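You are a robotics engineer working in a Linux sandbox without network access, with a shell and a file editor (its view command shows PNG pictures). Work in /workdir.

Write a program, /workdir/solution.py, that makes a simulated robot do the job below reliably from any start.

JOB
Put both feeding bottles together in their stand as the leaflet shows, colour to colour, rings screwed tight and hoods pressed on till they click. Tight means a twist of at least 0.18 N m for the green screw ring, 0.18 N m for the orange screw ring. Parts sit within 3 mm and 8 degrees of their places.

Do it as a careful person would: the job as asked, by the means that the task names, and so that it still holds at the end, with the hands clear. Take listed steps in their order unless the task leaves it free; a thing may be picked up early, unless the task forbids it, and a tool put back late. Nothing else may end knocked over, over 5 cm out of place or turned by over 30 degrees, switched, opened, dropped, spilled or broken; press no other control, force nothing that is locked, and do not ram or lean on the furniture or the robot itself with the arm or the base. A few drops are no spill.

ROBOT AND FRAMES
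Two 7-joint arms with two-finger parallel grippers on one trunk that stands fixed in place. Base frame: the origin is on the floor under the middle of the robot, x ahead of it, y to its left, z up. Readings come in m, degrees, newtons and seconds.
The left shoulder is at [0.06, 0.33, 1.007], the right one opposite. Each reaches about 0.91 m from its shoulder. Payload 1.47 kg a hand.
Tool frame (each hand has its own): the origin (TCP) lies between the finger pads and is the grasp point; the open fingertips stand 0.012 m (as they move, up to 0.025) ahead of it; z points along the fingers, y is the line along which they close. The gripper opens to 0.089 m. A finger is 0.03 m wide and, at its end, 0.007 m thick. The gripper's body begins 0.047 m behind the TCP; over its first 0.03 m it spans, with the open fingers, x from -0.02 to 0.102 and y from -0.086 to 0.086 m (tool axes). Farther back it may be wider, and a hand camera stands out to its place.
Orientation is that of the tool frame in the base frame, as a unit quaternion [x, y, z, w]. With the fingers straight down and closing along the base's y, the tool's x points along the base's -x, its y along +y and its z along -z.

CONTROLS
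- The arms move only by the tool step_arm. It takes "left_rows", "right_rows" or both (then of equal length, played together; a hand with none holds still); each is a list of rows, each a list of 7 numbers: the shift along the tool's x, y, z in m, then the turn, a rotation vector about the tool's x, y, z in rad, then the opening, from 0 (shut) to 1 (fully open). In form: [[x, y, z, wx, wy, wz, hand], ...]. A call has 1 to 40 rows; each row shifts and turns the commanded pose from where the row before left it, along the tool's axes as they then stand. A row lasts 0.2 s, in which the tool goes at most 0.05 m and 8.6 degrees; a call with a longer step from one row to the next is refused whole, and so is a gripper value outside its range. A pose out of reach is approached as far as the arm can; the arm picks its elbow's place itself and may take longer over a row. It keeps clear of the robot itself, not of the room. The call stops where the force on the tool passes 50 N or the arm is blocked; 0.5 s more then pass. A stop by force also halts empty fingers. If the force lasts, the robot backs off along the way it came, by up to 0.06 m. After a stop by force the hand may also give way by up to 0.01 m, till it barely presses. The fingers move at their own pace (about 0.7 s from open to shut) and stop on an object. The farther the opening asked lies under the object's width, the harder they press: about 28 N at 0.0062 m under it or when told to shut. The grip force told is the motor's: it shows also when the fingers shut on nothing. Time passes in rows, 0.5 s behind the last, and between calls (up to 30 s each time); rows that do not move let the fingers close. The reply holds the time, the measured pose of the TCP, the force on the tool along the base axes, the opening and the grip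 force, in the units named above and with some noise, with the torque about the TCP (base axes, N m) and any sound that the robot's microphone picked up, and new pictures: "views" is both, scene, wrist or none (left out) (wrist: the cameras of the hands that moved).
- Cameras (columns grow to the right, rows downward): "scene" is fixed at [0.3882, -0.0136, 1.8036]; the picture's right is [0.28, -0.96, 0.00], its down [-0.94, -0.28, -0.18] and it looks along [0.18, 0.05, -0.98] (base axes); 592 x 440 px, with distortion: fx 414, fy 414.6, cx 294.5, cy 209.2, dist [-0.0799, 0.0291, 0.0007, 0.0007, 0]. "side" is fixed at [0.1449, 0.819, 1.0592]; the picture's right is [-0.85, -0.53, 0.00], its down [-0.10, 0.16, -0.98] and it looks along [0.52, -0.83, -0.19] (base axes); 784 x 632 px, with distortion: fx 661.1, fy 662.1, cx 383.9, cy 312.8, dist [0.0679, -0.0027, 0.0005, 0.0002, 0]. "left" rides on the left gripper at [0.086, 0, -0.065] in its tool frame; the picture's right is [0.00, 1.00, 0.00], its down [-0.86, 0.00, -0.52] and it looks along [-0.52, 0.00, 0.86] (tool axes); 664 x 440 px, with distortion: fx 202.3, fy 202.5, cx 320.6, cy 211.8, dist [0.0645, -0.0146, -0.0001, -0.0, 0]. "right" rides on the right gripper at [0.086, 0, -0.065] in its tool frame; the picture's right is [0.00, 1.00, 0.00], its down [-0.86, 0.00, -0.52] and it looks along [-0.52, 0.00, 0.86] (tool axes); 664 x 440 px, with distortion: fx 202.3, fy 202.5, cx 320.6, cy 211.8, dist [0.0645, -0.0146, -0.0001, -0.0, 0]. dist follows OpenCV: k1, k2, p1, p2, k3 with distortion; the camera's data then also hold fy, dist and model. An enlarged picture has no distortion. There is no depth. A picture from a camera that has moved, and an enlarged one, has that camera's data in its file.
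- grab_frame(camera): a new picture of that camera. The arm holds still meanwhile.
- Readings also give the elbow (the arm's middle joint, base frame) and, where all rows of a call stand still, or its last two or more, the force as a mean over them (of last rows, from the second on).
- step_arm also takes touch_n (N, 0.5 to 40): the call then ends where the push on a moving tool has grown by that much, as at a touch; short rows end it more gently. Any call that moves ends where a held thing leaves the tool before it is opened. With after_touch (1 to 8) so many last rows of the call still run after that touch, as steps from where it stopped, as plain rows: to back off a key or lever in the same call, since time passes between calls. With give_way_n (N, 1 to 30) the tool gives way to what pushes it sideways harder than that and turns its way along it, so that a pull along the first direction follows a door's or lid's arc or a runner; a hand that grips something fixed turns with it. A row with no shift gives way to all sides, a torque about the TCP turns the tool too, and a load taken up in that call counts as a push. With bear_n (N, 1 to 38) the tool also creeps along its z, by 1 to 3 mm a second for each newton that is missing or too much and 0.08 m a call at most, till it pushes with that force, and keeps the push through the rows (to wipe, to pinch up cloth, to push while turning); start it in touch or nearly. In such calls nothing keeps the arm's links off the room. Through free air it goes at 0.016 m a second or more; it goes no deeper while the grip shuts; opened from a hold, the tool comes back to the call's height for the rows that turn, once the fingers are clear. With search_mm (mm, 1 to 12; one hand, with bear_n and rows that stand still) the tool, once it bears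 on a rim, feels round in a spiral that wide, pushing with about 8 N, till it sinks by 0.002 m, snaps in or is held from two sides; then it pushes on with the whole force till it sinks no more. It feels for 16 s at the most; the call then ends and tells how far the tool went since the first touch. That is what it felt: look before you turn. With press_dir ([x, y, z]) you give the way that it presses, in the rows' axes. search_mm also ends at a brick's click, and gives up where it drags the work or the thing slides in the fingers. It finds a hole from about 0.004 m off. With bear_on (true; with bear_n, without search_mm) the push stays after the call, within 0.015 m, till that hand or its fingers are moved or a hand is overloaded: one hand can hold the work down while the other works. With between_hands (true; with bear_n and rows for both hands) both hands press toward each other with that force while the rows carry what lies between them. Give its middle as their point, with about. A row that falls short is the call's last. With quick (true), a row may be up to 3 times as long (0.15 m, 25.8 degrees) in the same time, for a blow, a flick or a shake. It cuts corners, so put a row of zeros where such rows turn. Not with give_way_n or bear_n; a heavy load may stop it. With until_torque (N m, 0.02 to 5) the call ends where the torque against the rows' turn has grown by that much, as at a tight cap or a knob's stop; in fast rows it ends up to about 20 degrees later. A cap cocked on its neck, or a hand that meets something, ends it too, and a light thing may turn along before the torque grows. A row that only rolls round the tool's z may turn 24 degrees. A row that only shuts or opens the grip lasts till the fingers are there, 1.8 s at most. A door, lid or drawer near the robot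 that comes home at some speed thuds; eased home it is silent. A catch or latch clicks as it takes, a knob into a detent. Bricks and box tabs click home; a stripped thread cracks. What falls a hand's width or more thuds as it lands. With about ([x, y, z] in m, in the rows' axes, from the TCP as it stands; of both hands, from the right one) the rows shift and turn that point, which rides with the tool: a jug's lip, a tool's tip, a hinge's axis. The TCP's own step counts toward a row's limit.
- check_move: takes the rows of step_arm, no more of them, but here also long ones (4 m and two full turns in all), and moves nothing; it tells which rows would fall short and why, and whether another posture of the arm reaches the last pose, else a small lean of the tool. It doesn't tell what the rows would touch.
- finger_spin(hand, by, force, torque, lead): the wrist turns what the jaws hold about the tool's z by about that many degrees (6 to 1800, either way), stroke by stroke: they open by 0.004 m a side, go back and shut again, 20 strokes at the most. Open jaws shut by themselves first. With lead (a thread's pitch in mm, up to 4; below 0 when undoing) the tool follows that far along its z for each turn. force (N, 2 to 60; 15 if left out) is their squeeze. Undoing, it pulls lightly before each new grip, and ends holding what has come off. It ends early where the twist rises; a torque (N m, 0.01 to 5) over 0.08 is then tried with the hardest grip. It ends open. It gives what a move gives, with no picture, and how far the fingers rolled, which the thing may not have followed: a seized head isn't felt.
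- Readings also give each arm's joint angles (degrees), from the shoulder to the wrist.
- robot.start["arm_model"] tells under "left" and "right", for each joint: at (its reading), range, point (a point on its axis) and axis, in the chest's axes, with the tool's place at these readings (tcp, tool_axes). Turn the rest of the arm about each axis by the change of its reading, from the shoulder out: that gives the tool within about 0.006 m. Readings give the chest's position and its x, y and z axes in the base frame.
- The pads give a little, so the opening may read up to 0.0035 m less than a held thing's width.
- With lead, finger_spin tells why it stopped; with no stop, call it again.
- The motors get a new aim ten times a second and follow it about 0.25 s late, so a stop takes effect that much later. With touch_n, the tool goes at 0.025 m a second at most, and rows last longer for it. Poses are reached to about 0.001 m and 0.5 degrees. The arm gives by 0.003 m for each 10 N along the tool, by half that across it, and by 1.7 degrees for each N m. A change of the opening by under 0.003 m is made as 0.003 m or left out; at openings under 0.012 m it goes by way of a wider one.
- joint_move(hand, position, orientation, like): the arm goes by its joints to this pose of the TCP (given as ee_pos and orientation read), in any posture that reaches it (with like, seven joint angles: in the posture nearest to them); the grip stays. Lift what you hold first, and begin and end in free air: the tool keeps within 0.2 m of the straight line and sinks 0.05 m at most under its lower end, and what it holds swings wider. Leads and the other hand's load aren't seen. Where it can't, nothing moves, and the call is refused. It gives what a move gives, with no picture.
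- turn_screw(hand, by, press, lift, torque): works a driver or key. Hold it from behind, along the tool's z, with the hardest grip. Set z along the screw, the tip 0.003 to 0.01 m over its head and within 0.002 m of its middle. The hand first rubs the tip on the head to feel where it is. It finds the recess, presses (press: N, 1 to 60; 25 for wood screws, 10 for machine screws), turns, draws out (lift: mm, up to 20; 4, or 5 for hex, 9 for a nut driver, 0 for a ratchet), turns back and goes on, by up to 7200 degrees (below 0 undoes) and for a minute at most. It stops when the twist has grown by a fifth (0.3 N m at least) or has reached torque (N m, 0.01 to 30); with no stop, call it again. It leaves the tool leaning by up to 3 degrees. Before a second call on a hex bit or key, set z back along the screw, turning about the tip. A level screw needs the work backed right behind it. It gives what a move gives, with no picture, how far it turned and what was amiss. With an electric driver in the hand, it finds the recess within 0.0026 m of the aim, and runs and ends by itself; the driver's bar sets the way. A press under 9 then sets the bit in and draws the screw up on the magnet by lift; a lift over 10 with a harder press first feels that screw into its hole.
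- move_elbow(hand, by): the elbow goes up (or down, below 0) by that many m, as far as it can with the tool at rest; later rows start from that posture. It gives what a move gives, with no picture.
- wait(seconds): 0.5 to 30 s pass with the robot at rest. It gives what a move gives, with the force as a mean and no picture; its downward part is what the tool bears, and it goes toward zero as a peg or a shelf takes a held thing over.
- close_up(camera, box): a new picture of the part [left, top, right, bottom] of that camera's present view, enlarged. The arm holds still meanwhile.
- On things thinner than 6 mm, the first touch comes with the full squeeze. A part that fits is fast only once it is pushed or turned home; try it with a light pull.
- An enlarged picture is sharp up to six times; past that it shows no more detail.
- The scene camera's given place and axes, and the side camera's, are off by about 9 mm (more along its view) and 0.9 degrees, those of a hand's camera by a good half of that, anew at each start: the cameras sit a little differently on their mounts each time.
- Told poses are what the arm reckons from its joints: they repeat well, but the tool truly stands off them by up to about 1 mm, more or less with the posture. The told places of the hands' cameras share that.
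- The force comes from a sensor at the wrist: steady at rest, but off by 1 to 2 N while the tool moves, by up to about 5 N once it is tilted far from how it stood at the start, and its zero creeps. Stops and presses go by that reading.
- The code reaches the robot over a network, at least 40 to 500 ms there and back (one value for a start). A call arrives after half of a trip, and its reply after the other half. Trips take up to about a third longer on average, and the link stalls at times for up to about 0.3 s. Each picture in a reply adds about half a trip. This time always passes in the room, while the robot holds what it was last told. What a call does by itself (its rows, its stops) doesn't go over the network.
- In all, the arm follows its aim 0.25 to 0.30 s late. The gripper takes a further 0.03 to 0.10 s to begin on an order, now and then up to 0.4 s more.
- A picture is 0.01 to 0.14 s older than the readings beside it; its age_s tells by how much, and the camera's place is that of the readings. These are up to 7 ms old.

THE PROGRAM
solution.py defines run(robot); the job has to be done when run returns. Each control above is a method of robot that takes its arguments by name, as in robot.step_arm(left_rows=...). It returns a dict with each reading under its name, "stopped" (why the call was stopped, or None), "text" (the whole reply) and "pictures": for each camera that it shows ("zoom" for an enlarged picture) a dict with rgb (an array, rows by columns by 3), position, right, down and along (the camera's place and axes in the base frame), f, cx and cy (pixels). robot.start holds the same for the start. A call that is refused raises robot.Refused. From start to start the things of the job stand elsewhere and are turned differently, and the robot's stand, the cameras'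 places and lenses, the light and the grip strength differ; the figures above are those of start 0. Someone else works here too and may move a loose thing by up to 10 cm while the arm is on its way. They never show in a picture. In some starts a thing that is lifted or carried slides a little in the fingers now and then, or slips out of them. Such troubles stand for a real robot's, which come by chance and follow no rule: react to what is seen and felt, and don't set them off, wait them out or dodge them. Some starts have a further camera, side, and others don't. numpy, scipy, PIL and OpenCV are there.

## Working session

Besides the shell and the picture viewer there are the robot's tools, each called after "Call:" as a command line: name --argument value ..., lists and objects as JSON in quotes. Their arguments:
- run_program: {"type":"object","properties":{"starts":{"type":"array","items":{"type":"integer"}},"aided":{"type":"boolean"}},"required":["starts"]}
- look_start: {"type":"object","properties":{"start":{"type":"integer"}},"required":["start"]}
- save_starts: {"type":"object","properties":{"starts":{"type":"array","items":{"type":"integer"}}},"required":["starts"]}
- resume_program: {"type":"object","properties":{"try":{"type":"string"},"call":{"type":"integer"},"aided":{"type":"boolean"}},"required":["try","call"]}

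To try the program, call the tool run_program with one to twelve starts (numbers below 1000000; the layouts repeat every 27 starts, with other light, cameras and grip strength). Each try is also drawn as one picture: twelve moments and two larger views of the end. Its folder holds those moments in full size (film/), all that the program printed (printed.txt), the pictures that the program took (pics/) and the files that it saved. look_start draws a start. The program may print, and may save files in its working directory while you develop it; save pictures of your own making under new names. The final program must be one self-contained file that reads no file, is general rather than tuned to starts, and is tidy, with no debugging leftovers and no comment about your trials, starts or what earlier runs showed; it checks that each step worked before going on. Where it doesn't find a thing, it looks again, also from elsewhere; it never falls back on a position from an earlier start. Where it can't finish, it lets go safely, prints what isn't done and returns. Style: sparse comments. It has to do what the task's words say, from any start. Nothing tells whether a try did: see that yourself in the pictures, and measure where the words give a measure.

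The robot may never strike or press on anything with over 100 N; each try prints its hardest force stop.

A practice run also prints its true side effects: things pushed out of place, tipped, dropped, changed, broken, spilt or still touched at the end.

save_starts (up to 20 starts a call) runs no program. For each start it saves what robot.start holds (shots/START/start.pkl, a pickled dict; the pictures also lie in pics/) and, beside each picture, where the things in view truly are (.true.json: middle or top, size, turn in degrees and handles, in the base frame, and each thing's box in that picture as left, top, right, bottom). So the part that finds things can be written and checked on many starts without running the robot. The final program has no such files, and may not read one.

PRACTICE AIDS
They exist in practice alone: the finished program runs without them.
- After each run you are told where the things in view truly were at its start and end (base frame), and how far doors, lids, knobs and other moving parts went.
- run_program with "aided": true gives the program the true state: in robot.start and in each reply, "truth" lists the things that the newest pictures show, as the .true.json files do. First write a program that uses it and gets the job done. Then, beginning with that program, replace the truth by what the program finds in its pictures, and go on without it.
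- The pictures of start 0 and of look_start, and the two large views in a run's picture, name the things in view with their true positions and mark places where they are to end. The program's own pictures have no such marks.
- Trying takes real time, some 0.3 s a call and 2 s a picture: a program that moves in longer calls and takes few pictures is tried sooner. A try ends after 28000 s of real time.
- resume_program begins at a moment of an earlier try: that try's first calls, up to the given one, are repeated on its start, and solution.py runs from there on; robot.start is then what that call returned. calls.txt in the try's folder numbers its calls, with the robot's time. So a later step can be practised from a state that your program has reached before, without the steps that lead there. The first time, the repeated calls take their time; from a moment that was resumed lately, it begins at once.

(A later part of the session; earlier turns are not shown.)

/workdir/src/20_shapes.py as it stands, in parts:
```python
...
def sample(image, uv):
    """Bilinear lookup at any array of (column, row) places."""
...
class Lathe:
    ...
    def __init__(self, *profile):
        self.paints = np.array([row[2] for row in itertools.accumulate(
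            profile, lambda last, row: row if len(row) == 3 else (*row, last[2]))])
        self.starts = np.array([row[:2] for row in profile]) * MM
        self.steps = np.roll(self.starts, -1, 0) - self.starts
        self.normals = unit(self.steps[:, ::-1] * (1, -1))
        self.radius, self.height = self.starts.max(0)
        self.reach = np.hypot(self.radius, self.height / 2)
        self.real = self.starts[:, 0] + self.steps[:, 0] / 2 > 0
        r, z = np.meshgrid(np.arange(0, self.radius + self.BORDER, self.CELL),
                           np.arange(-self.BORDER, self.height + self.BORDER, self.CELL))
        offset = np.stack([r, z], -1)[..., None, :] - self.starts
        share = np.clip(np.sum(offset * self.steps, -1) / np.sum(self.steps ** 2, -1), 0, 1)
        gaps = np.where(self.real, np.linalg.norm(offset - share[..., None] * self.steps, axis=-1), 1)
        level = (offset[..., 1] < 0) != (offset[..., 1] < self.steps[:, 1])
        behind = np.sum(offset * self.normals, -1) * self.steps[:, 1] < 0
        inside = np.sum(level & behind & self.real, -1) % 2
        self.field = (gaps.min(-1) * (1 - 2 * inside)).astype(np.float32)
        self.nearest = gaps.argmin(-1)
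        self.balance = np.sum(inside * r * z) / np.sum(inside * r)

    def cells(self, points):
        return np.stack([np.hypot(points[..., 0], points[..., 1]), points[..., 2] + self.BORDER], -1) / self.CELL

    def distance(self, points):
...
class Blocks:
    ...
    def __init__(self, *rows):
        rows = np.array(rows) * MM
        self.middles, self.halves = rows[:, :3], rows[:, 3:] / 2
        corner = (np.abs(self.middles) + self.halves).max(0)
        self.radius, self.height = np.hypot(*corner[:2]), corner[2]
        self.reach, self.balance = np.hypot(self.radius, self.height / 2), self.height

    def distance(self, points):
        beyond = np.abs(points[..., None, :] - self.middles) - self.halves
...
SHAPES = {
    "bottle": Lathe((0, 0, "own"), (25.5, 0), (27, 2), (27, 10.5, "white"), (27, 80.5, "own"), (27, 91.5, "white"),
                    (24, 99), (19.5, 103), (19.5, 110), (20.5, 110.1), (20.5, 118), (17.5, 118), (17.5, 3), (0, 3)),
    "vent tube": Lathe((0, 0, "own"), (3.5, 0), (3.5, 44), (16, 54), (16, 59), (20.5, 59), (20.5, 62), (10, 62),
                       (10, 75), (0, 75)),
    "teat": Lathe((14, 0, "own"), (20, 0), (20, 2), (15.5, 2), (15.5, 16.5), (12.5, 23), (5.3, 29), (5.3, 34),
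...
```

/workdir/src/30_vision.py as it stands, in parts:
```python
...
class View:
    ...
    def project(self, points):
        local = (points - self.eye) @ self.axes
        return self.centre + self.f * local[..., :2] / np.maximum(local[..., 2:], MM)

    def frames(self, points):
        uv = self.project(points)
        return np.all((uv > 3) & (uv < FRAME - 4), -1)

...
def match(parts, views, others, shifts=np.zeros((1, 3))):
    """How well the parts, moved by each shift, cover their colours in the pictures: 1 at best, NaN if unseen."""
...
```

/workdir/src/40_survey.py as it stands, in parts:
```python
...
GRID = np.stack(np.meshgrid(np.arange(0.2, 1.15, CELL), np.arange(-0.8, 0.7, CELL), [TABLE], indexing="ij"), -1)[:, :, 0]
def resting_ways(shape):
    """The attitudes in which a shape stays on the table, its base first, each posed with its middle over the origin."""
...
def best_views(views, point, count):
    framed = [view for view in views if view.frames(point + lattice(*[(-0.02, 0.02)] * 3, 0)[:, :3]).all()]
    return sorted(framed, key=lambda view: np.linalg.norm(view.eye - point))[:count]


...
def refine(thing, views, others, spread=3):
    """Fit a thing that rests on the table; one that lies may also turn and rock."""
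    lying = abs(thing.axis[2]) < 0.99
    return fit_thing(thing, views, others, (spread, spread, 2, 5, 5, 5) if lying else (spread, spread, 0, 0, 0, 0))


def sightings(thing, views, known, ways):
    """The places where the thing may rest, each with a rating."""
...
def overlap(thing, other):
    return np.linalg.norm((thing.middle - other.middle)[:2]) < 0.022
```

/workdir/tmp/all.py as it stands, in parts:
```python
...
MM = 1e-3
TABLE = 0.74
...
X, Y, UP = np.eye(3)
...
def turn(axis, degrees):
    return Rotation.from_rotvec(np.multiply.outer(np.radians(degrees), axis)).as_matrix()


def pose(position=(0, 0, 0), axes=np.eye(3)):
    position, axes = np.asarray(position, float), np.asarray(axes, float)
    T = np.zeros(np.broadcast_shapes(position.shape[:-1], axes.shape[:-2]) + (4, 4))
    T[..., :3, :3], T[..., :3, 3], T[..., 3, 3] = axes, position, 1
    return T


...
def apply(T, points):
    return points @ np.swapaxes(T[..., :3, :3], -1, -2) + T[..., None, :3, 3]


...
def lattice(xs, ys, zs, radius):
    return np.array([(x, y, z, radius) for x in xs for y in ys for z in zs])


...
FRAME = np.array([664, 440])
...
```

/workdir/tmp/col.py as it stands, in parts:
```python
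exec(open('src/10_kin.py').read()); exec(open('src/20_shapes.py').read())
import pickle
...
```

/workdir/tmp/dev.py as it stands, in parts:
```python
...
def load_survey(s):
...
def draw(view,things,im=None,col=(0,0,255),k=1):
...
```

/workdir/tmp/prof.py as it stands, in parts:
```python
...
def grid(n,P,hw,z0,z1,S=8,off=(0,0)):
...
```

```bash
cd /workdir && cat src/40_survey.py tmp/dev.py tmp/t4.py exp/e9.py exp/lib.py tmp/mz.py
```

```text
# ---------------------------------------------------------------- surveying the table

CELL = 0.005
GRID = np.stack(np.meshgrid(np.arange(0.2, 1.15, CELL), np.arange(-0.8, 0.7, CELL), [TABLE], indexing="ij"), -1)[:, :, 0]


def resting_ways(shape):
    """The attitudes in which a shape stays on the table, its base first, each posed with its middle over the origin."""
    if isinstance(shape, Blocks):
        return [pose((0, 0, TABLE))]
    rim = np.vstack([shape.starts, shape.starts * (-1, 1)])
    ways = []
    for *normal, depth in ConvexHull(rim).equations:
        feet = rim[np.abs(rim @ normal + depth) < 1e-6]
        lean = np.degrees(np.arctan2(normal[0], -normal[1]))
        side = (feet - (0, shape.balance)) @ (-normal[1], normal[0])
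        if normal[0] > -1e-6 and side.min() < -2 * MM and side.max() > 2 * MM and np.ptp(side) > 0.3 * shape.height:
            axes = turn(Y, abs(lean))
            ways.append(pose((-axes[0, 2] * shape.balance, 0, TABLE - depth), axes))
    return sorted(ways, key=lambda T: -T[2, 2])


def best_views(views, point, count):
    framed = [view for view in views if view.frames(point + lattice(*[(-0.02, 0.02)] * 3, 0)[:, :3]).all()]
    return sorted(framed, key=lambda view: np.linalg.norm(view.eye - point))[:count]


def blobs(views, thing, count):
    """Places on the table over which the thing's main paint gathers in all views."""
    points = GRID + UP * (thing.foot[2] + thing.axis[2] * thing.shape.balance - TABLE)
    paint = "white" if thing.kind == "bottle" else thing.colour
    framed = [view.frames(points) for view in views]
    total = sum(seen * sample(view.paints[paint], view.project(points)) for view, seen in zip(views, framed))
    cover, size = (total / np.maximum(sum(framed), 1.3)) ** 2, min(thing.shape.radius, 0.045) / CELL
    score = ndimage.uniform_filter(cover, int(2 * size)) - 1.3 * ndimage.uniform_filter(cover, int(3.5 * size))
    score = ndimage.gaussian_filter(score, 1)
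    peaks = (score == ndimage.maximum_filter(score, 9)) & (score > 0.01)
    return GRID[peaks][np.argsort(-score[peaks])[:count]] - UP * TABLE


def settle(parts, views, others, span, turning):
    """Search round the parts' place on the table, coarsely first; the score and the motion."""
    motion, score = np.eye(4), -1.0
    for turns in (range(0, 360, 20), (-10, -5, 0, 5, 10), (-2, 0, 2)):
        moved = [part.at(motion @ part.pose) for part in parts]
        pivot = moved[0].foot + moved[0].axis * moved[0].shape.balance
        score, step = search(moved, views, others, pivot, turns if turning else [0], span)
        motion, span = step @ motion, span / 3.5
        if score < 0.25:
            break
    return score, motion


def refine(thing, views, others, spread=3):
    """Fit a thing that rests on the table; one that lies may also turn and rock."""
    lying = abs(thing.axis[2]) < 0.99
    return fit_thing(thing, views, others, (spread, spread, 2, 5, 5, 5) if lying else (spread, spread, 0, 0, 0, 0))


def sightings(thing, views, known, ways):
    """The places where the thing may rest, each with a rating."""
    found = []
    for way in ways:
        for place in blobs(views, thing.at(way), 10):
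            trial = thing.at(shifted(way, place))
            near = best_views(views, trial.middle, 4)
            if near and not any(overlap(trial, other) for other in known):
                score, motion = settle([trial], near, known, 0.018, thing.kind == "rack" or abs(way[2, 2]) < 0.99)
                trial, support = trial.at(motion @ trial.pose), 1
                if score > 0.25 and thing.kind != "rack":
                    trial, support = refine(trial, near, known)
                found.append((score * support * (score > 0.25), trial))
    return found


def overlap(thing, other):
    return np.linalg.norm((thing.middle - other.middle)[:2]) < 0.022
import glob,pickle,time,sys,os
os.environ.setdefault('OMP_NUM_THREADS','1'); os.environ.setdefault('OPENBLAS_NUM_THREADS','1')
exec(compile(''.join(open(f).read() for f in sorted(glob.glob('/workdir/src/*.py'))),'/workdir/tmp/all.py','exec'))
open('/workdir/tmp/all.py','w').write(''.join(open(f).read() for f in sorted(glob.glob('/workdir/src/*.py'))))
cv2.setNumThreads(1)
np.set_printoptions(precision=2,suppress=True,linewidth=200)
def truth_things(tr):
    out=[]
    for t in tr:
        n=t['name']; c=np.array(t['centre']); f=np.r_[c[:2],t['foot_top_z'][0]]; col=n.split()[0]
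        if 'feeding' in n: out.append(Thing('bottle',col,pose(f)))
        elif 'screw ring' in n: out.append(Thing('screw ring',col,pose(f)))
        elif 'hood' in n: out.append(Thing('hood',col,pose(f)))
        elif n=='teat': out.append(Thing('teat','tan',pose(f)))
        elif n=='vent tube': out.append(Thing('vent tube','blue',pose(c-UP*.0375)))
        elif n=='drip rack': out.append(Thing('rack','white',pose(f,turn(UP,t['yaw']))))
        elif n=='bottle stand':
            R=turn(UP,t['yaw']); out+=[Thing('socket','green',pose(f-.045*R[:,0])),Thing('socket','orange',pose(f+.045*R[:,0])),Thing('plate','white',pose(f,R))]
    return out
def alltruth(log,st):
    seen={}
    for tr in [st['truth']]+[e['truth'] for e in log]:
        for t in tr or []: seen[(t['name'],tuple(np.round(t['centre'],2)))]=t
    return list(seen.values())
def load_survey(s):
    log,st=pickle.load(open(f'/workdir/runs/019_start{s}/survey.pkl','rb')); views=[]; cal={}
    for h in HANDS:
        E=[e for e in log if e['tag']=='fingers' and e['hand']==h]
        M,sup=calibrate([e['pic'] for e in E],[e['opening'] for e in E])
        im=E[0]['pic']['rgb'][:300].astype('f4'); wood=np.median(chroma(im)[im.max(-1)>70],0); cal[h]=(M,sup,wood)
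        for e in log:
            if e['tag']=='survey' and e['hand']==h:
                c=e['pic']; T=pose(c['position'],Rotation.from_matrix(np.column_stack([c['right'],c['down'],c['along']])).as_matrix())@inverse(MOUNT)
                S=hand_spheres(e['opening'])[:-4]; views.append(View(c,T@M,wood,np.c_[apply(T,S[:,:3]),S[:,3]])); views[-1].hand=h
    return views,truth_things(alltruth(log,st)),cal,st
def draw(view,things,im=None,col=(0,0,255),k=1):
    im=cv2.resize(view.image[...,::-1].astype('u1'),None,fx=k,fy=k) if im is None else im
    for t in things:
        if isinstance(t.shape,Blocks):
            for m,h in zip(t.shape.middles,t.shape.halves):
                C=view.project(apply(t.pose,m+h*lattice((-1,1),(-1,1),(-1,1),0)[:,:3]))*k
                if np.abs(C).max()<5000:
                    for a in range(8):
                        for b in (1,2,4):
                            if a&b: cv2.line(im,tuple(C[a].astype(int).tolist()),tuple(C[a^b].astype(int).tolist()),(255,0,0),1)
            continue
        p,_,sd,_=t.outline(view); p=p[view.shows(p+.3*MM*unit(sd),things)]
        for u in np.rint((view.project(p)+.5)*k-.5).astype(int): im[max(0,u[1]):u[1]+k,max(0,u[0]):u[0]+k]=col
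    return im
exec(open('tmp/dev.py').read())
ORDER=[(k,c) for k in('socket','bottle','screw ring','hood') for c in COLOURS]+[('teat','tan'),('vent tube','blue')]
for s in map(int,sys.argv[1:]):
    t0=time.time(); views,truth,cal,st=load_survey(s); out=[]; known=[]
    for kind,col in [('rack','white')]+ORDER:
        th=Thing(kind,col); C=sorted(sightings(th,views,known,resting_ways(th.shape)[:1]),key=lambda c:-c[0])
        if kind=='rack': known=[C[0][1]]
        T=[t for t in truth if t.kind==kind and t.colour==col]
        o=col[0]+kind[:3]
        for t in T:
            g=[(q,np.linalg.norm((x.middle-t.middle)[:2])/MM) for q,x in C if np.linalg.norm((x.middle-t.middle)[:2])<.01]
            o+=' %.2f e%.1f'%g[0] if g else ' MISS'
        bad=[q for q,x in C if all(np.linalg.norm((x.middle-t.middle)[:2])>.022 for t in T)]
        out.append(o+(' (%.2f)'%bad[0] if bad and bad[0]>.15 else ''))
    print(s,'%.0fs'%(time.time()-t0),'; '.join(out),flush=True)
import pickle
def run(robot):
    st=dict(robot.start); log=[]
    A={h:Arm(st,h) for h in HANDS}
    def jm(h,p,hd,ln):
        T=pose(np.array(p)*(1,1 if h=='left' else -1,1),tool_axes(hd,ln)); g,ok=A[h].postures(T[None])
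        r=robot.joint_move(hand=h,position=T[:3,3].tolist(),orientation=Rotation.from_matrix(T[:3,:3]).as_quat().tolist(),like=np.degrees(g[0]).tolist()); st.update(r)
        e=np.abs(np.degrees(g[0])-r[h+'_joint angles']).max()
        if e>8 or r['stopped']: print(h,p,e,r['stopped'])
    def grip(h,g): st.update(getattr(robot,'step_arm')(**{h+'_rows':[[0]*6+[g]]*3}))
    def shot(h,box,tag):
        k=robot.close_up(camera=h,box=box); r=st; p=dict(k['pictures']['zoom'])
        log.append(dict(tag=tag,hand=h,pic=p,pos=r[h+'_ee_pos'],quat=r[h+'_orientation'],opening=r[h+'_opening'],q=r[h+'_joint angles'],other=(r[('left' if h=='right' else 'right')+'_joint angles']),truth=k.get('truth')))
    S=[100,0,540,292]
    for h in HANDS: jm(h,(.36,.45,1.08),180,0)
    for h in HANDS:
        jm(h,(.68,.14,1.08),180,-45)
        shot(h,[170,225,470,424],'fingers')
        grip(h,.3)
        shot(h,[170,225,470,424],'fingers')
        grip(h,1.0)
        for p,ln in (((.69,.12,1.07),-6),((.70,.38,1.07),-6),((.47,.35,1.05),-24),((.47,.09,1.05),-24)):
            jm(h,p,180,ln); shot(h,S,'survey')
        jm(h,(.36,.45,1.08),180,0)
    pickle.dump((log,{k:v for k,v in robot.start.items() if k!='pictures'}),open('survey.pkl','wb'))
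import numpy as np, pickle
from scipy.spatial.transform import Rotation as Rot
np.set_printoptions(precision=4,suppress=True,linewidth=200)
DOWN=np.diag([-1.,1,-1])
def rz(d): return Rot.from_euler('z',d,degrees=True).as_matrix()
def ry(d): return Rot.from_euler('y',d,degrees=True).as_matrix()
def rx(d): return Rot.from_euler('x',d,degrees=True).as_matrix()
class B:
    def __init__(s,robot):
        s.r=robot; s.st=dict(robot.start); s.g={h:min(1,s.st[h+'_opening']/0.0888) for h in('left','right')}; s.n=0
        s.truth=robot.start.get('truth'); s.cmd={h:s.pose(h) for h in('left','right')}
    def call(s,name,**k):
        r=getattr(s.r,name)(**k); s.st.update(r); s.n+=1
        if r.get('truth'): s.truth=r['truth']
        if r['stopped'] or name in('finger_spin','joint_move') or 'bear_n' in k or 'give_way_n' in k:
            for h in('left','right'):
                if k.get('hand')==h or h+'_rows' in k: s.cmd[h]=s.pose(h)
        return r
    def pose(s,h): return np.array(s.st[h+'_ee_pos']),Rot.from_quat(s.st[h+'_orientation']).as_matrix()
    def rows(s,h,p,R,g,step=0.04,turn=7):
        p0,R0=s.cmd[h]; w=Rot.from_matrix(R0.T@R).as_rotvec()
        n=int(max(1,np.ceil(np.linalg.norm(p-p0)/step),np.ceil(np.degrees(np.linalg.norm(w))/turn)))
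        out=[]
        for i in range(n):
            Ri=R0@Rot.from_rotvec(w*i/n).as_matrix()
            out.append([*map(float,Ri.T@(p-p0)/n),*map(float,w/n),float(g)])
        return out
    def go(s,h,p=None,R=None,g=None,step=0.04,turn=7,still=0,**k):
        p0,R0=s.cmd[h]; p=p0 if p is None else np.array(p,float); R=R0 if R is None else R
        if g is not None: s.g[h]=g
        rows=s.rows(h,p,R,s.g[h],step,turn)+[[0]*6+[float(s.g[h])]]*still
        s.cmd[h]=(p,R)
        while rows:
            r=s.call('step_arm',**{h+'_rows':rows[:40]},**k); rows=rows[40:]
            if r['stopped']: break
        q,Q=s.pose(h)
        print(s.n,h,'t',r['clock'],'at',q,'err',np.round((q-p)*1000,1),'%.2f'%np.degrees(Rot.from_matrix(Q.T@R).magnitude()),'F',r[h+'_wrist_force'],'Tz',r[h+'_ft_torque'][2],'op',r[h+'_opening'],r[h+'_grasp_force'],(r['stopped'] or '')[:75],[l[:150] for l in s.extra(r) if not l.startswith('stopped')],'q',np.round(r[h+'_joint angles']).astype(int).tolist())
        return r
    def extra(s,r):
        return [l for l in r['text'].split('\n') if not l.startswith(('left_','right_','chest','clock','left joints','right joints'))]
    def thing(s,name,near=None):
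        c=[t for t in s.truth if t['name']==name]
        if near is not None: c.sort(key=lambda t:np.linalg.norm(np.array(t['centre'][:2])-near[:2]))
        return c[0]
    def zoom(s,cam,P,size,save=None):
        c=s.st['pictures'].get(cam) if cam in s.st.get('pictures',{}) else None
        if cam not in CAMS: CAMS[cam]=s.call('grab_frame',camera=cam)['pictures'][cam]
        c=dict(CAMS[cam])
        if cam in('left','right'):
            p,R=s.pose(cam); c['position']=p+R@[0.086,0,-0.065]; c['right']=R@[0,1,0]; c['down']=R@[-.856,0,-.517]; c['along']=R@[-.517,0,.856]
        d=np.array(P)-c['position']; z=d@c['along']; u=c['cx']+c['f']*(d@c['right'])/z; v=c['cy']+c['f']*(d@c['down'])/z
        H,W=c['rgb'].shape[:2] if 'rgb' in c else c['shape']; hh=c['f']*size/z/2; hw=hh*W/H
        box=[int(max(0,u-hw)),int(max(0,v-hh)),int(min(W,u+hw)),int(min(H,v+hh))]
        r=s.call('close_up',camera=cam,box=box)
        return r
CAMS={'left':dict(f=202.3,cx=320.6,cy=211.8,shape=(440,664)),'right':dict(f=202.3,cx=320.6,cy=211.8,shape=(440,664))}

def tr(b,*names):
    print('   TRUTH',[(t['name'],t['centre'],t['yaw'],t['tilt']) for t in b.truth if any(n in t['name'] for n in names)])
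def ventdir(pic):
    import cv2
    im=pic['rgb'].astype(int); m=(im[...,2]>im[...,0]+40)
    n,l,st,_=cv2.connectedComponentsWithStats(m.astype(np.uint8)); m=l==1+np.argmax(st[1:,4])
    v,u=np.nonzero(m); d=pic['along']+np.outer((u-pic['cx'])/pic['f'],pic['right'])+np.outer((v-pic['cy'])/pic['f'],pic['down'])
    X=pic['position']+d*((0.759-pic['position'][2])/d[:,2])[:,None]; c=X.mean(0)
    k=np.argsort(-np.linalg.norm(X-c,axis=1))[:30]; e=d[k].mean(0); tip=pic['position']+e*(0.744-pic['position'][2])/e[2]
    a=c-tip; a[2]=0
    return a/np.linalg.norm(a)
import cv2,glob,numpy as np,sys
d=sys.argv[1] if len(sys.argv)>1 and sys.argv[1]!='-' else sorted(glob.glob('runs/*'))[-1]
pat=sys.argv[2] if len(sys.argv)>2 else '*zoom*'
cols=int(sys.argv[3]) if len(sys.argv)>3 else 3
w=int(sys.argv[4]) if len(sys.argv)>4 else 520
f=sorted(glob.glob(d+'/pics/'+pat+'.png'))
if len(sys.argv)>5: f=eval('f['+sys.argv[5]+']')
I=[]
for x in f:
    im=cv2.imread(x); h=int(w*0.8); s=min(w/im.shape[1],h/im.shape[0]); im=cv2.resize(im,None,fx=s,fy=s,interpolation=cv2.INTER_AREA)
    o=np.zeros((h,w,3),np.uint8); o[:im.shape[0],:im.shape[1]]=im[:h,:w]; cv2.putText(o,x.split('/')[-1][:-4],(3,14),0,0.5,(0,255,255),1); I.append(o)
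while len(I)%cols: I.append(I[0]*0)
cv2.imwrite('tmp/a.png',np.vstack([np.hstack(I[i:i+cols]) for i in range(0,len(I),cols)]))
print(d,len(f))
```

View /workdir/start0/pics/000_scene.png

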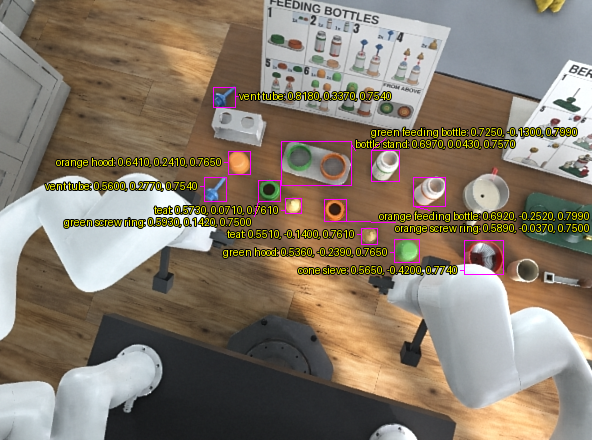

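```bash
cd /workdir && python tmp/mz.py runs/019_start54 '*zoom*' 4 440 && head -c 2500 tmp/truth.txt; ls runs
```

```text
runs/019_start54 12
--- 0
   bottle stand [0.697, 0.043, 0.757] [0.18, 0.088, 0.034] -90.0 0 [0.74, 0.774] {}
   cone sieve [0.565, -0.42, 0.774] [0.083, 0.083, 0.068] -90.0 0 [0.74, 0.808] {}
   green feeding bottle [0.725, -0.13, 0.799] [0.054, 0.054, 0.118] -113.0 0 [0.74, 0.858] {}
   green hood [0.536, -0.239, 0.765] [0.055, 0.055, 0.05] -180.0 0 [0.74, 0.79] {}
   green screw ring [0.593, 0.142, 0.75] [0.054, 0.054, 0.021] 9.0 0 [0.74, 0.761] {}
   orange feeding bottle [0.692, -0.252, 0.799] [0.054, 0.054, 0.118] -37.0 0 [0.74, 0.858] {}
   orange hood [0.641, 0.241, 0.765] [0.055, 0.055, 0.05] -7.0 0 [0.74, 0.79] {}
   orange screw ring [0.589, -0.037, 0.75] [0.054, 0.054, 0.021] 135.0 0 [0.74, 0.761] {}
   teat [0.551, -0.14, 0.761] [0.04, 0.04, 0.042] -24.0 0 [0.74, 0.782] {}
   teat [0.573, 0.071, 0.761] [0.04, 0.04, 0.042] 170.0 0 [0.74, 0.782] {}
   vent tube [0.56, 0.277, 0.754] [0.041, 0.041, 0.075] -111.0 74 [0.718, 0.789] {}
   vent tube [0.818, 0.337, 0.754] [0.041, 0.041, 0.075] -113.0 74 [0.724, 0.784] {}
--- 1
   bottle stand [0.658, 0.137, 0.757] [0.18, 0.088, 0.034] -94.0 0 [0.74, 0.774] {}
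   cone sieve [0.515, -0.37, 0.774] [0.083, 0.083, 0.068] -90.0 0 [0.74, 0.808] {}
   drip rack [0.715, 0.362, 0.774] [0.132, 0.072, 0.069] -99.0 0 [0.74, 0.809] {}
   green feeding bottle [0.675, -0.03, 0.799] [0.054, 0.054, 0.118] 12.0 0 [0.74, 0.858] {}
   green hood [0.561, -0.097, 0.765] [0.055, 0.055, 0.05] -115.0 0 [0.74, 0.79] {}
   green screw ring [0.518, 0.103, 0.75] [0.054, 0.054, 0.021] 109.0 0 [0.74, 0.761] {}
   orange feeding bottle [0.687, -0.119, 0.799] [0.054, 0.054, 0.118] -119.0 0 [0.74, 0.858] {}
   orange hood [0.506, 0.363, 0.765] [0.055, 0.055, 0.05] -41.0 0 [0.74, 0.79] {}
   orange screw ring [0.499, 0.009, 0.75] [0.054, 0.054, 0.021] 110.0 0 [0.74, 0.761] {}
   press bowl [0.679, -0.35, 0.773] [0.179, 0.092, 0.066] -12.0 0 [0.74, 0.806] {}
   pulp cup [0.515, -0.48, 0.769] [0.056, 0.056, 0.058] -90.0 0 [0.74, 0.798] {}
   teat [0.468, 0.243, 0.761] [0.04, 0.04, 0.042] -157.0 0 [0.74, 0.782] {}
   teat [0.539, 0.188, 0.761] [0.04, 0.04, 0.042] 129.0 0 [0.74, 0.782] {}
   vent tube [0.664, 0.428, 0.754] [0.041, 0.041, 0.075] -50.0 74 [0.716, 0.791] {}
   vent tube [0.763, 0.422, 0.753] [0.041, 0.041, 0.075] 25.0 74 [0.72, 0.787] {}
--- 2
   bottle stand [0.603, -0.068, 0.757] [0.18, 0.088, 0.034] -90.0 0 [0.74, 0.774] {}
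   cone sieve [0.465, -0.52, 0.774] [0.083, 0.083, 0.068] -90.0 0 [0.74, 0.808] {}
   drip rack [0.671, 0.139, 0.774] [0.1003_start0
004_start0
005_start0
006_start9
007_start9
008_start9
009_start9
010_start9
011_start9
012_start9
013_start9
014_start9
015_start27
016_start27
017_start28
018_start28
019_start54
019_start55
019_start56
019_start57
019_start58
019_start59
019_start60
019_start61
019_start62
019_start63
019_start64
019_start65
```

View /workdir/tmp/a.png

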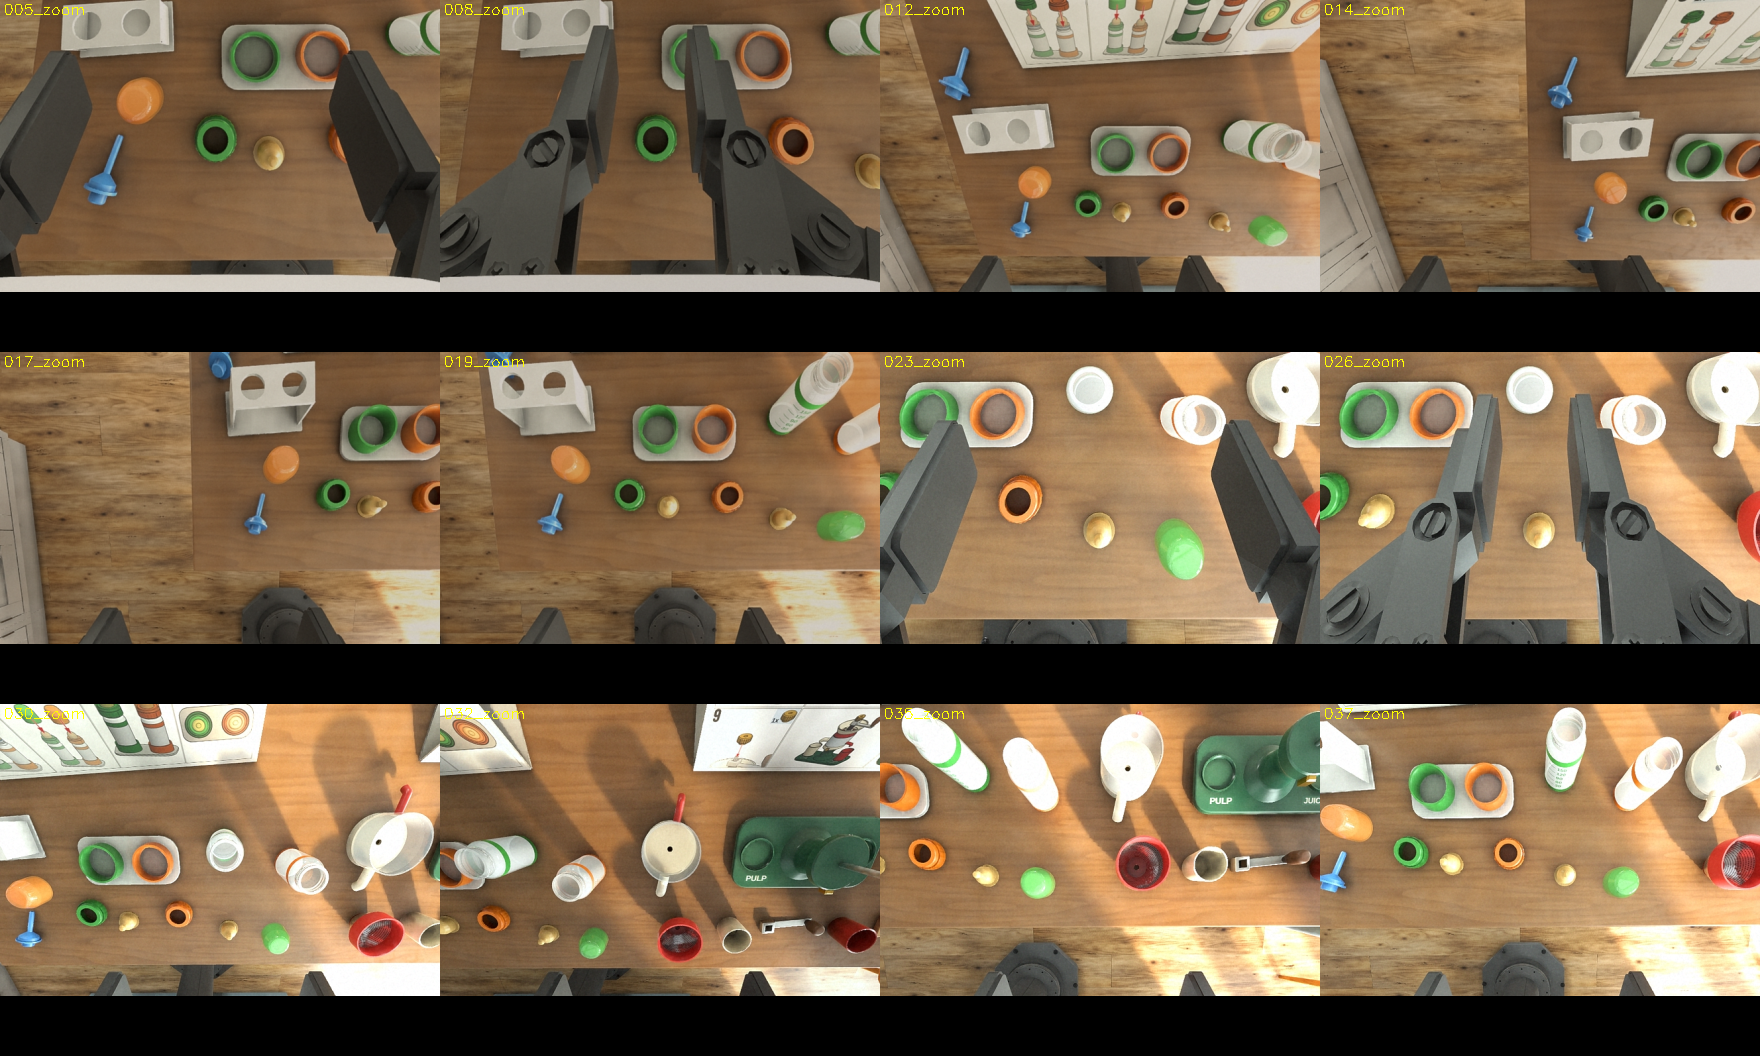

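```bash
cd /workdir && cat > tmp/t6.py <<'EOF'
exec(open('tmp/dev.py').read())
out=[]
for s in (54,55,57):
    views,truth,cal,st=load_survey(s)
    S=[t for t in truth if t.kind=='socket']; c=np.mean([t.middle for t in S],0)
    row=[]
    for v in best_views(views,c,3):
        k=3
        im=draw(v,S,k=k); u=(v.project(c)*k).astype(int); im=cv2.copyMakeBorder(im,400,400,400,400,0)
        row.append(im[u[1]+400-200:u[1]+400+200,u[0]+400-320:u[0]+400+320])
    out.append(np.hstack(row))
    for t in S:
        near=best_views(views,t.middle,4)
        f,sup=refine(t,near,[]); print(s,t,match([t],near,[]),sup,(f.foot-t.foot)/MM)
cv2.imwrite('tmp/a.png',np.vstack(out))
EOF
python tmp/t6.py
```

```text
54 green socket [0.8] 0.841642228739003 [0.98 2.17 0.  ]
54 orange socket [0.68] 0.8201754385964912 [1.47 0.11 0.  ]
55 green socket [0.77] 0.8313782991202346 [-0.22  1.93  0.  ]
55 orange socket [0.71] 0.8944281524926686 [ 0.61 -0.92 -0.  ]
57 green socket [0.84] 0.8850072780203785 [-0.89  0.5   0.  ]
57 orange socket [0.72] 0.873900293255132 [1.25 0.56 0.  ]
```

View /workdir/tmp/a.png

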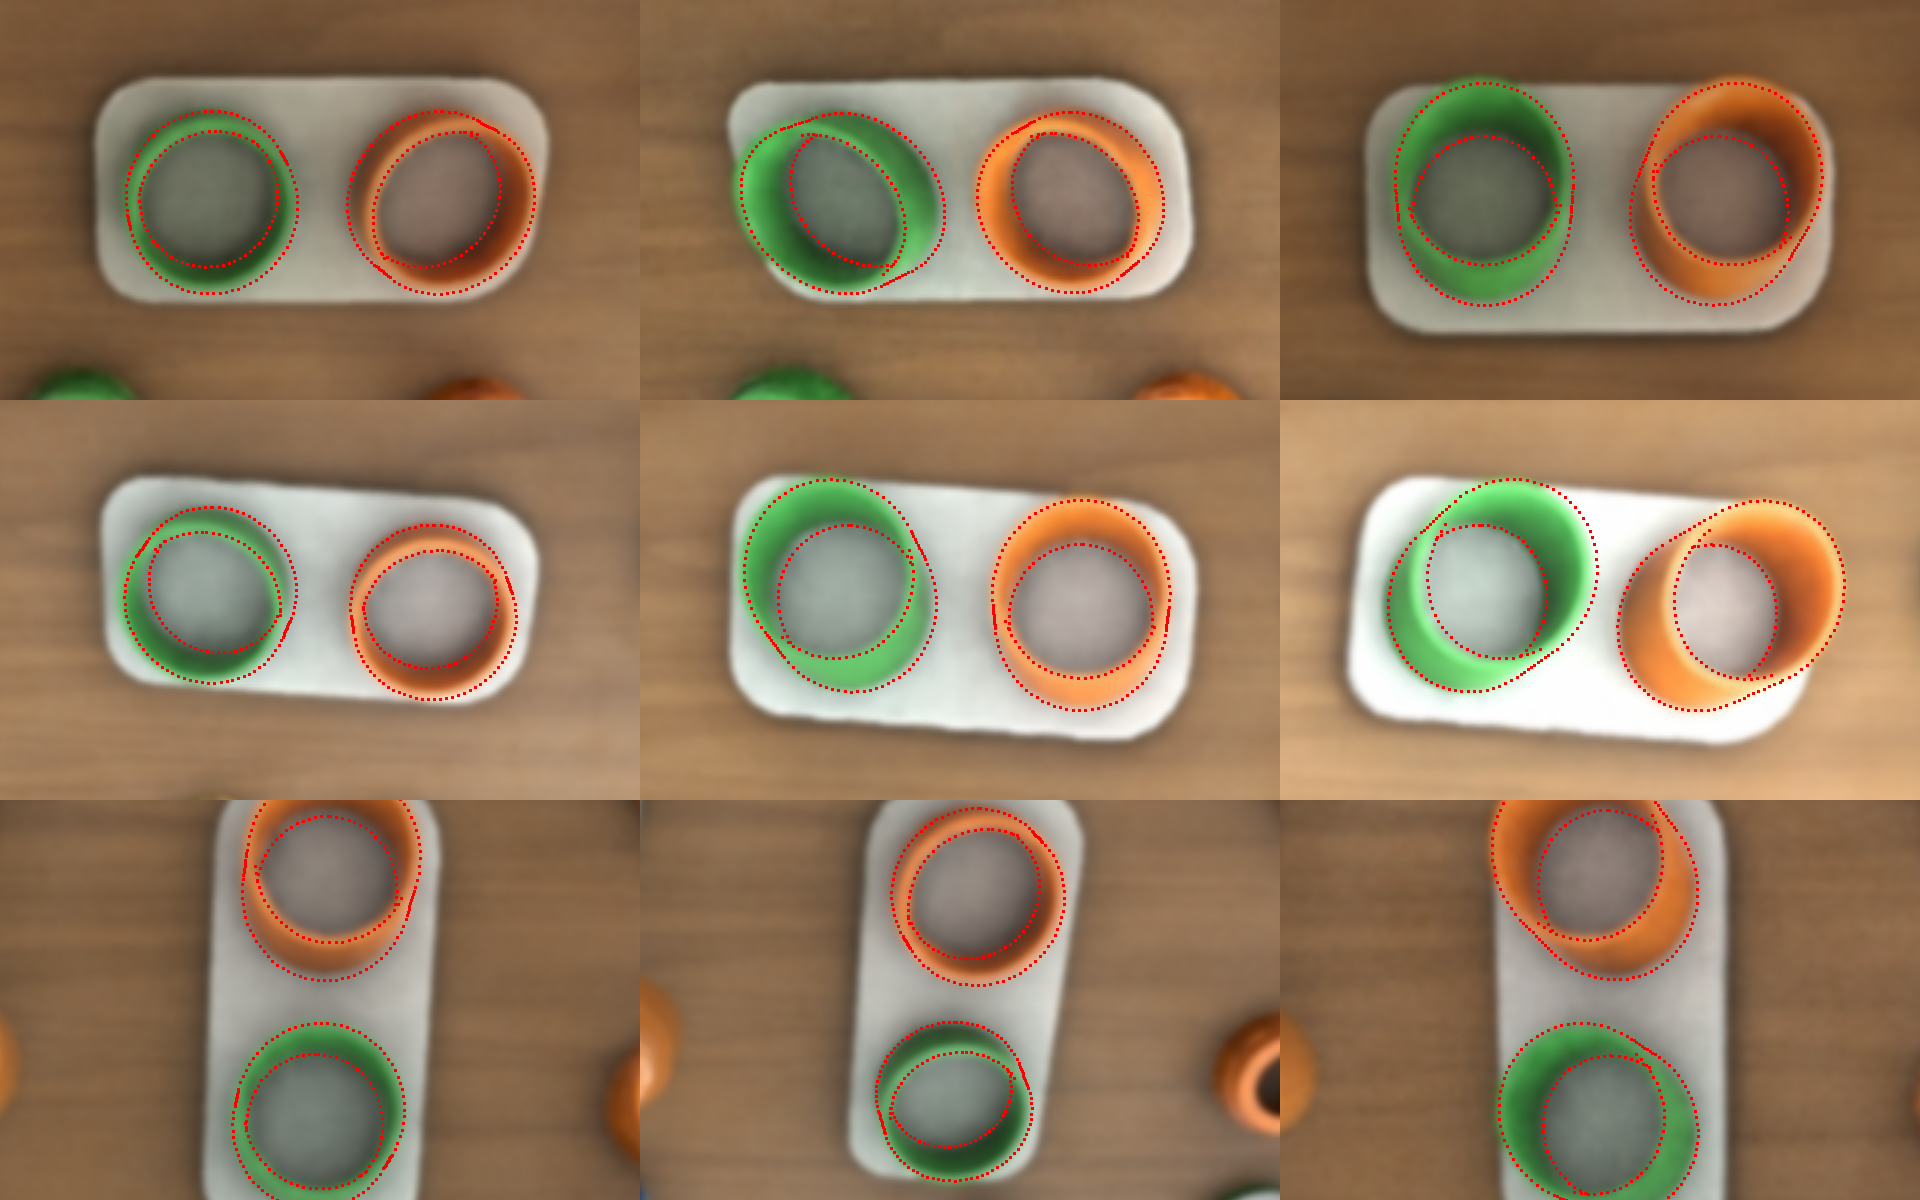

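```bash
cd /workdir && python - <<'EOF'
import re
p='src/20_shapes.py'; s=open(p).read()
s=s.replace("""        self.balance = np.sum(inside * r * z) / np.sum(inside * r)
""","""        self.balance = np.sum(inside * r * z) / np.sum(inside * r)
        rz = np.vstack([np.linspace(a, a + step, int(np.linalg.norm(step) / 0.012) + 1, endpoint=False)
                        for a, step, normal in zip(self.starts, self.steps, self.normals) if normal[0] >= 0])
        self.cloud = np.vstack([np.insert(rz, 1, 0, 1) @ turn(UP, degrees) for degrees in range(0, 360, 30)])
""")
s=s.replace("""        self.reach, self.balance = np.hypot(self.radius, self.height / 2), self.height
""","""        self.reach, self.balance = np.hypot(self.radius, self.height / 2), self.height
        self.cloud = np.vstack(self.middles + self.halves * lattice(*[(-1, 1)] * 3, 0)[:, None, :3])
""")
open(p,'w').write(s)
p='src/40_survey.py'; s=open(p).read()
s=s.replace("""    if isinstance(shape, Blocks):
        return [pose((0, 0, TABLE))]""","""    if isinstance(shape, Blocks) or shape is SHAPES["socket"]:
        return [pose((0, 0, TABLE))]""")
s+='''

def locate(wanted, views, known, ways):
    """Give the wanted things the best-rated places that nothing else has taken."""
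    known, rated = list(known), []
    for thing in {str(thing): thing for thing in wanted}.values():
        rated += sightings(thing, views, known, resting_ways(thing.shape)[ways])
    for rating, trial in sorted(rated, key=lambda sighting: -sighting[0]):
        thing = next((thing for thing in wanted if thing.pose is None and str(thing) == str(trial)), None)
        if thing and rating > (0.7 if thing.kind == "rack" else 0.15) and not any(overlap(trial, other) for other in known):
            thing.pose = trial.pose
            known.append(thing)


def unexplained(view, things):
    """Two maps of the picture: bare wood, and what is neither wood, nor the robot, nor one of the things."""
    taken = np.zeros(FRAME[::-1], np.uint8)
    for thing in things:
        outline = cv2.convexHull(np.clip(view.project(apply(thing.pose, thing.shape.cloud)), -5e3, 5e3).astype(np.int32))
        cv2.fillConvexPoly(taken, outline, 1)
    for *centre, radius in view.robot:
        depth = (centre - view.eye) @ view.axes[:, 2]
        if depth > radius:
            cv2.circle(taken, view.project(np.array(centre)).astype(int).tolist(), int(1.4 * view.f * radius / depth), 1, -1)
    taken = cv2.dilate(taken, np.ones((11, 11), np.uint8)) > 0
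    wood = ndimage.binary_opening(view.paints["wood"] > 0.4, iterations=3)
    return np.stack([wood & ~taken, ~wood & ~taken], -1).astype(np.float32)


def clutter_heights(views, things):
    """How high everything else on the table may stand over each cell of the grid."""
    maps = [unexplained(view, things) for view in views]
    heights = np.zeros(GRID.shape[:2])
    standing = np.ones(GRID.shape[:2], bool)
    for level in np.arange(0, TALLEST, 0.01):
        points = GRID[standing] + UP * level
        wood, strange = sum(view.frames(points)[:, None] * sample(found, view.project(points))
                            for view, found in zip(views, maps)).T
        standing[standing] = (wood < 0.5) & ((strange > 1.5) | (level > 0))
        standing = ndimage.binary_opening(standing)
        heights[standing] = level + 0.01
    return heights
'''
s=s.replace("CELL = 0.005\n","CELL, TALLEST = 0.005, 0.27\n")
open(p,'w').write(s)
EOF
cat > tmp/t7.py <<'EOF'
exec(open('tmp/dev.py').read())
ims=[]
for s in map(int,sys.argv[1:]):
    t0=time.time(); views,truth,cal,st=load_survey(s)
    H=clutter_heights(views,truth)
    # ortho photo
    acc=np.zeros(GRID.shape); best=np.full(GRID.shape[:2],9.)
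    for v in views:
        d=np.linalg.norm(GRID-v.eye,axis=-1); ok=v.frames(GRID)&(d<best); acc[ok]=sample(v.image,v.project(GRID))[ok]; best[ok]=d[ok]
    a=acc[...,::-1].astype('u1'); c=cv2.applyColorMap((H/.28*255).astype('u1'),cv2.COLORMAP_JET); b=a.copy(); b[H>0]=c[H>0]
    im=np.hstack([a[::-1,::-1],b[::-1,::-1]]); ims.append(cv2.resize(im,None,fx=1.6,fy=1.6,interpolation=cv2.INTER_NEAREST)); print(s,time.time()-t0)
cv2.imwrite('tmp/a.png',np.vstack([np.hstack(ims[i:i+2]) for i in range(0,len(ims),2)]))
EOF
python tmp/t7.py 54 55 56 57 58 59 60 61
```

```text
Traceback (most recent call last):
  File "/workdir/tmp/t7.py", line 5, in <module>
    H=clutter_heights(views,truth)
  File "/workdir/tmp/all.py", line 679, in clutter_heights
    maps = [unexplained(view, things) for view in views]
            ~~~~~~~~~~~^^^^^^^^^^^^^^
  File "/workdir/tmp/all.py", line 674, in unexplained
    return np.stack([wood & ~taken, ~wood & ~taken], -1).astype(np.float32)
                     ~~~~~^~~~~~~~
ValueError: operands could not be broadcast together with shapes (441,664) (440,664) 
```

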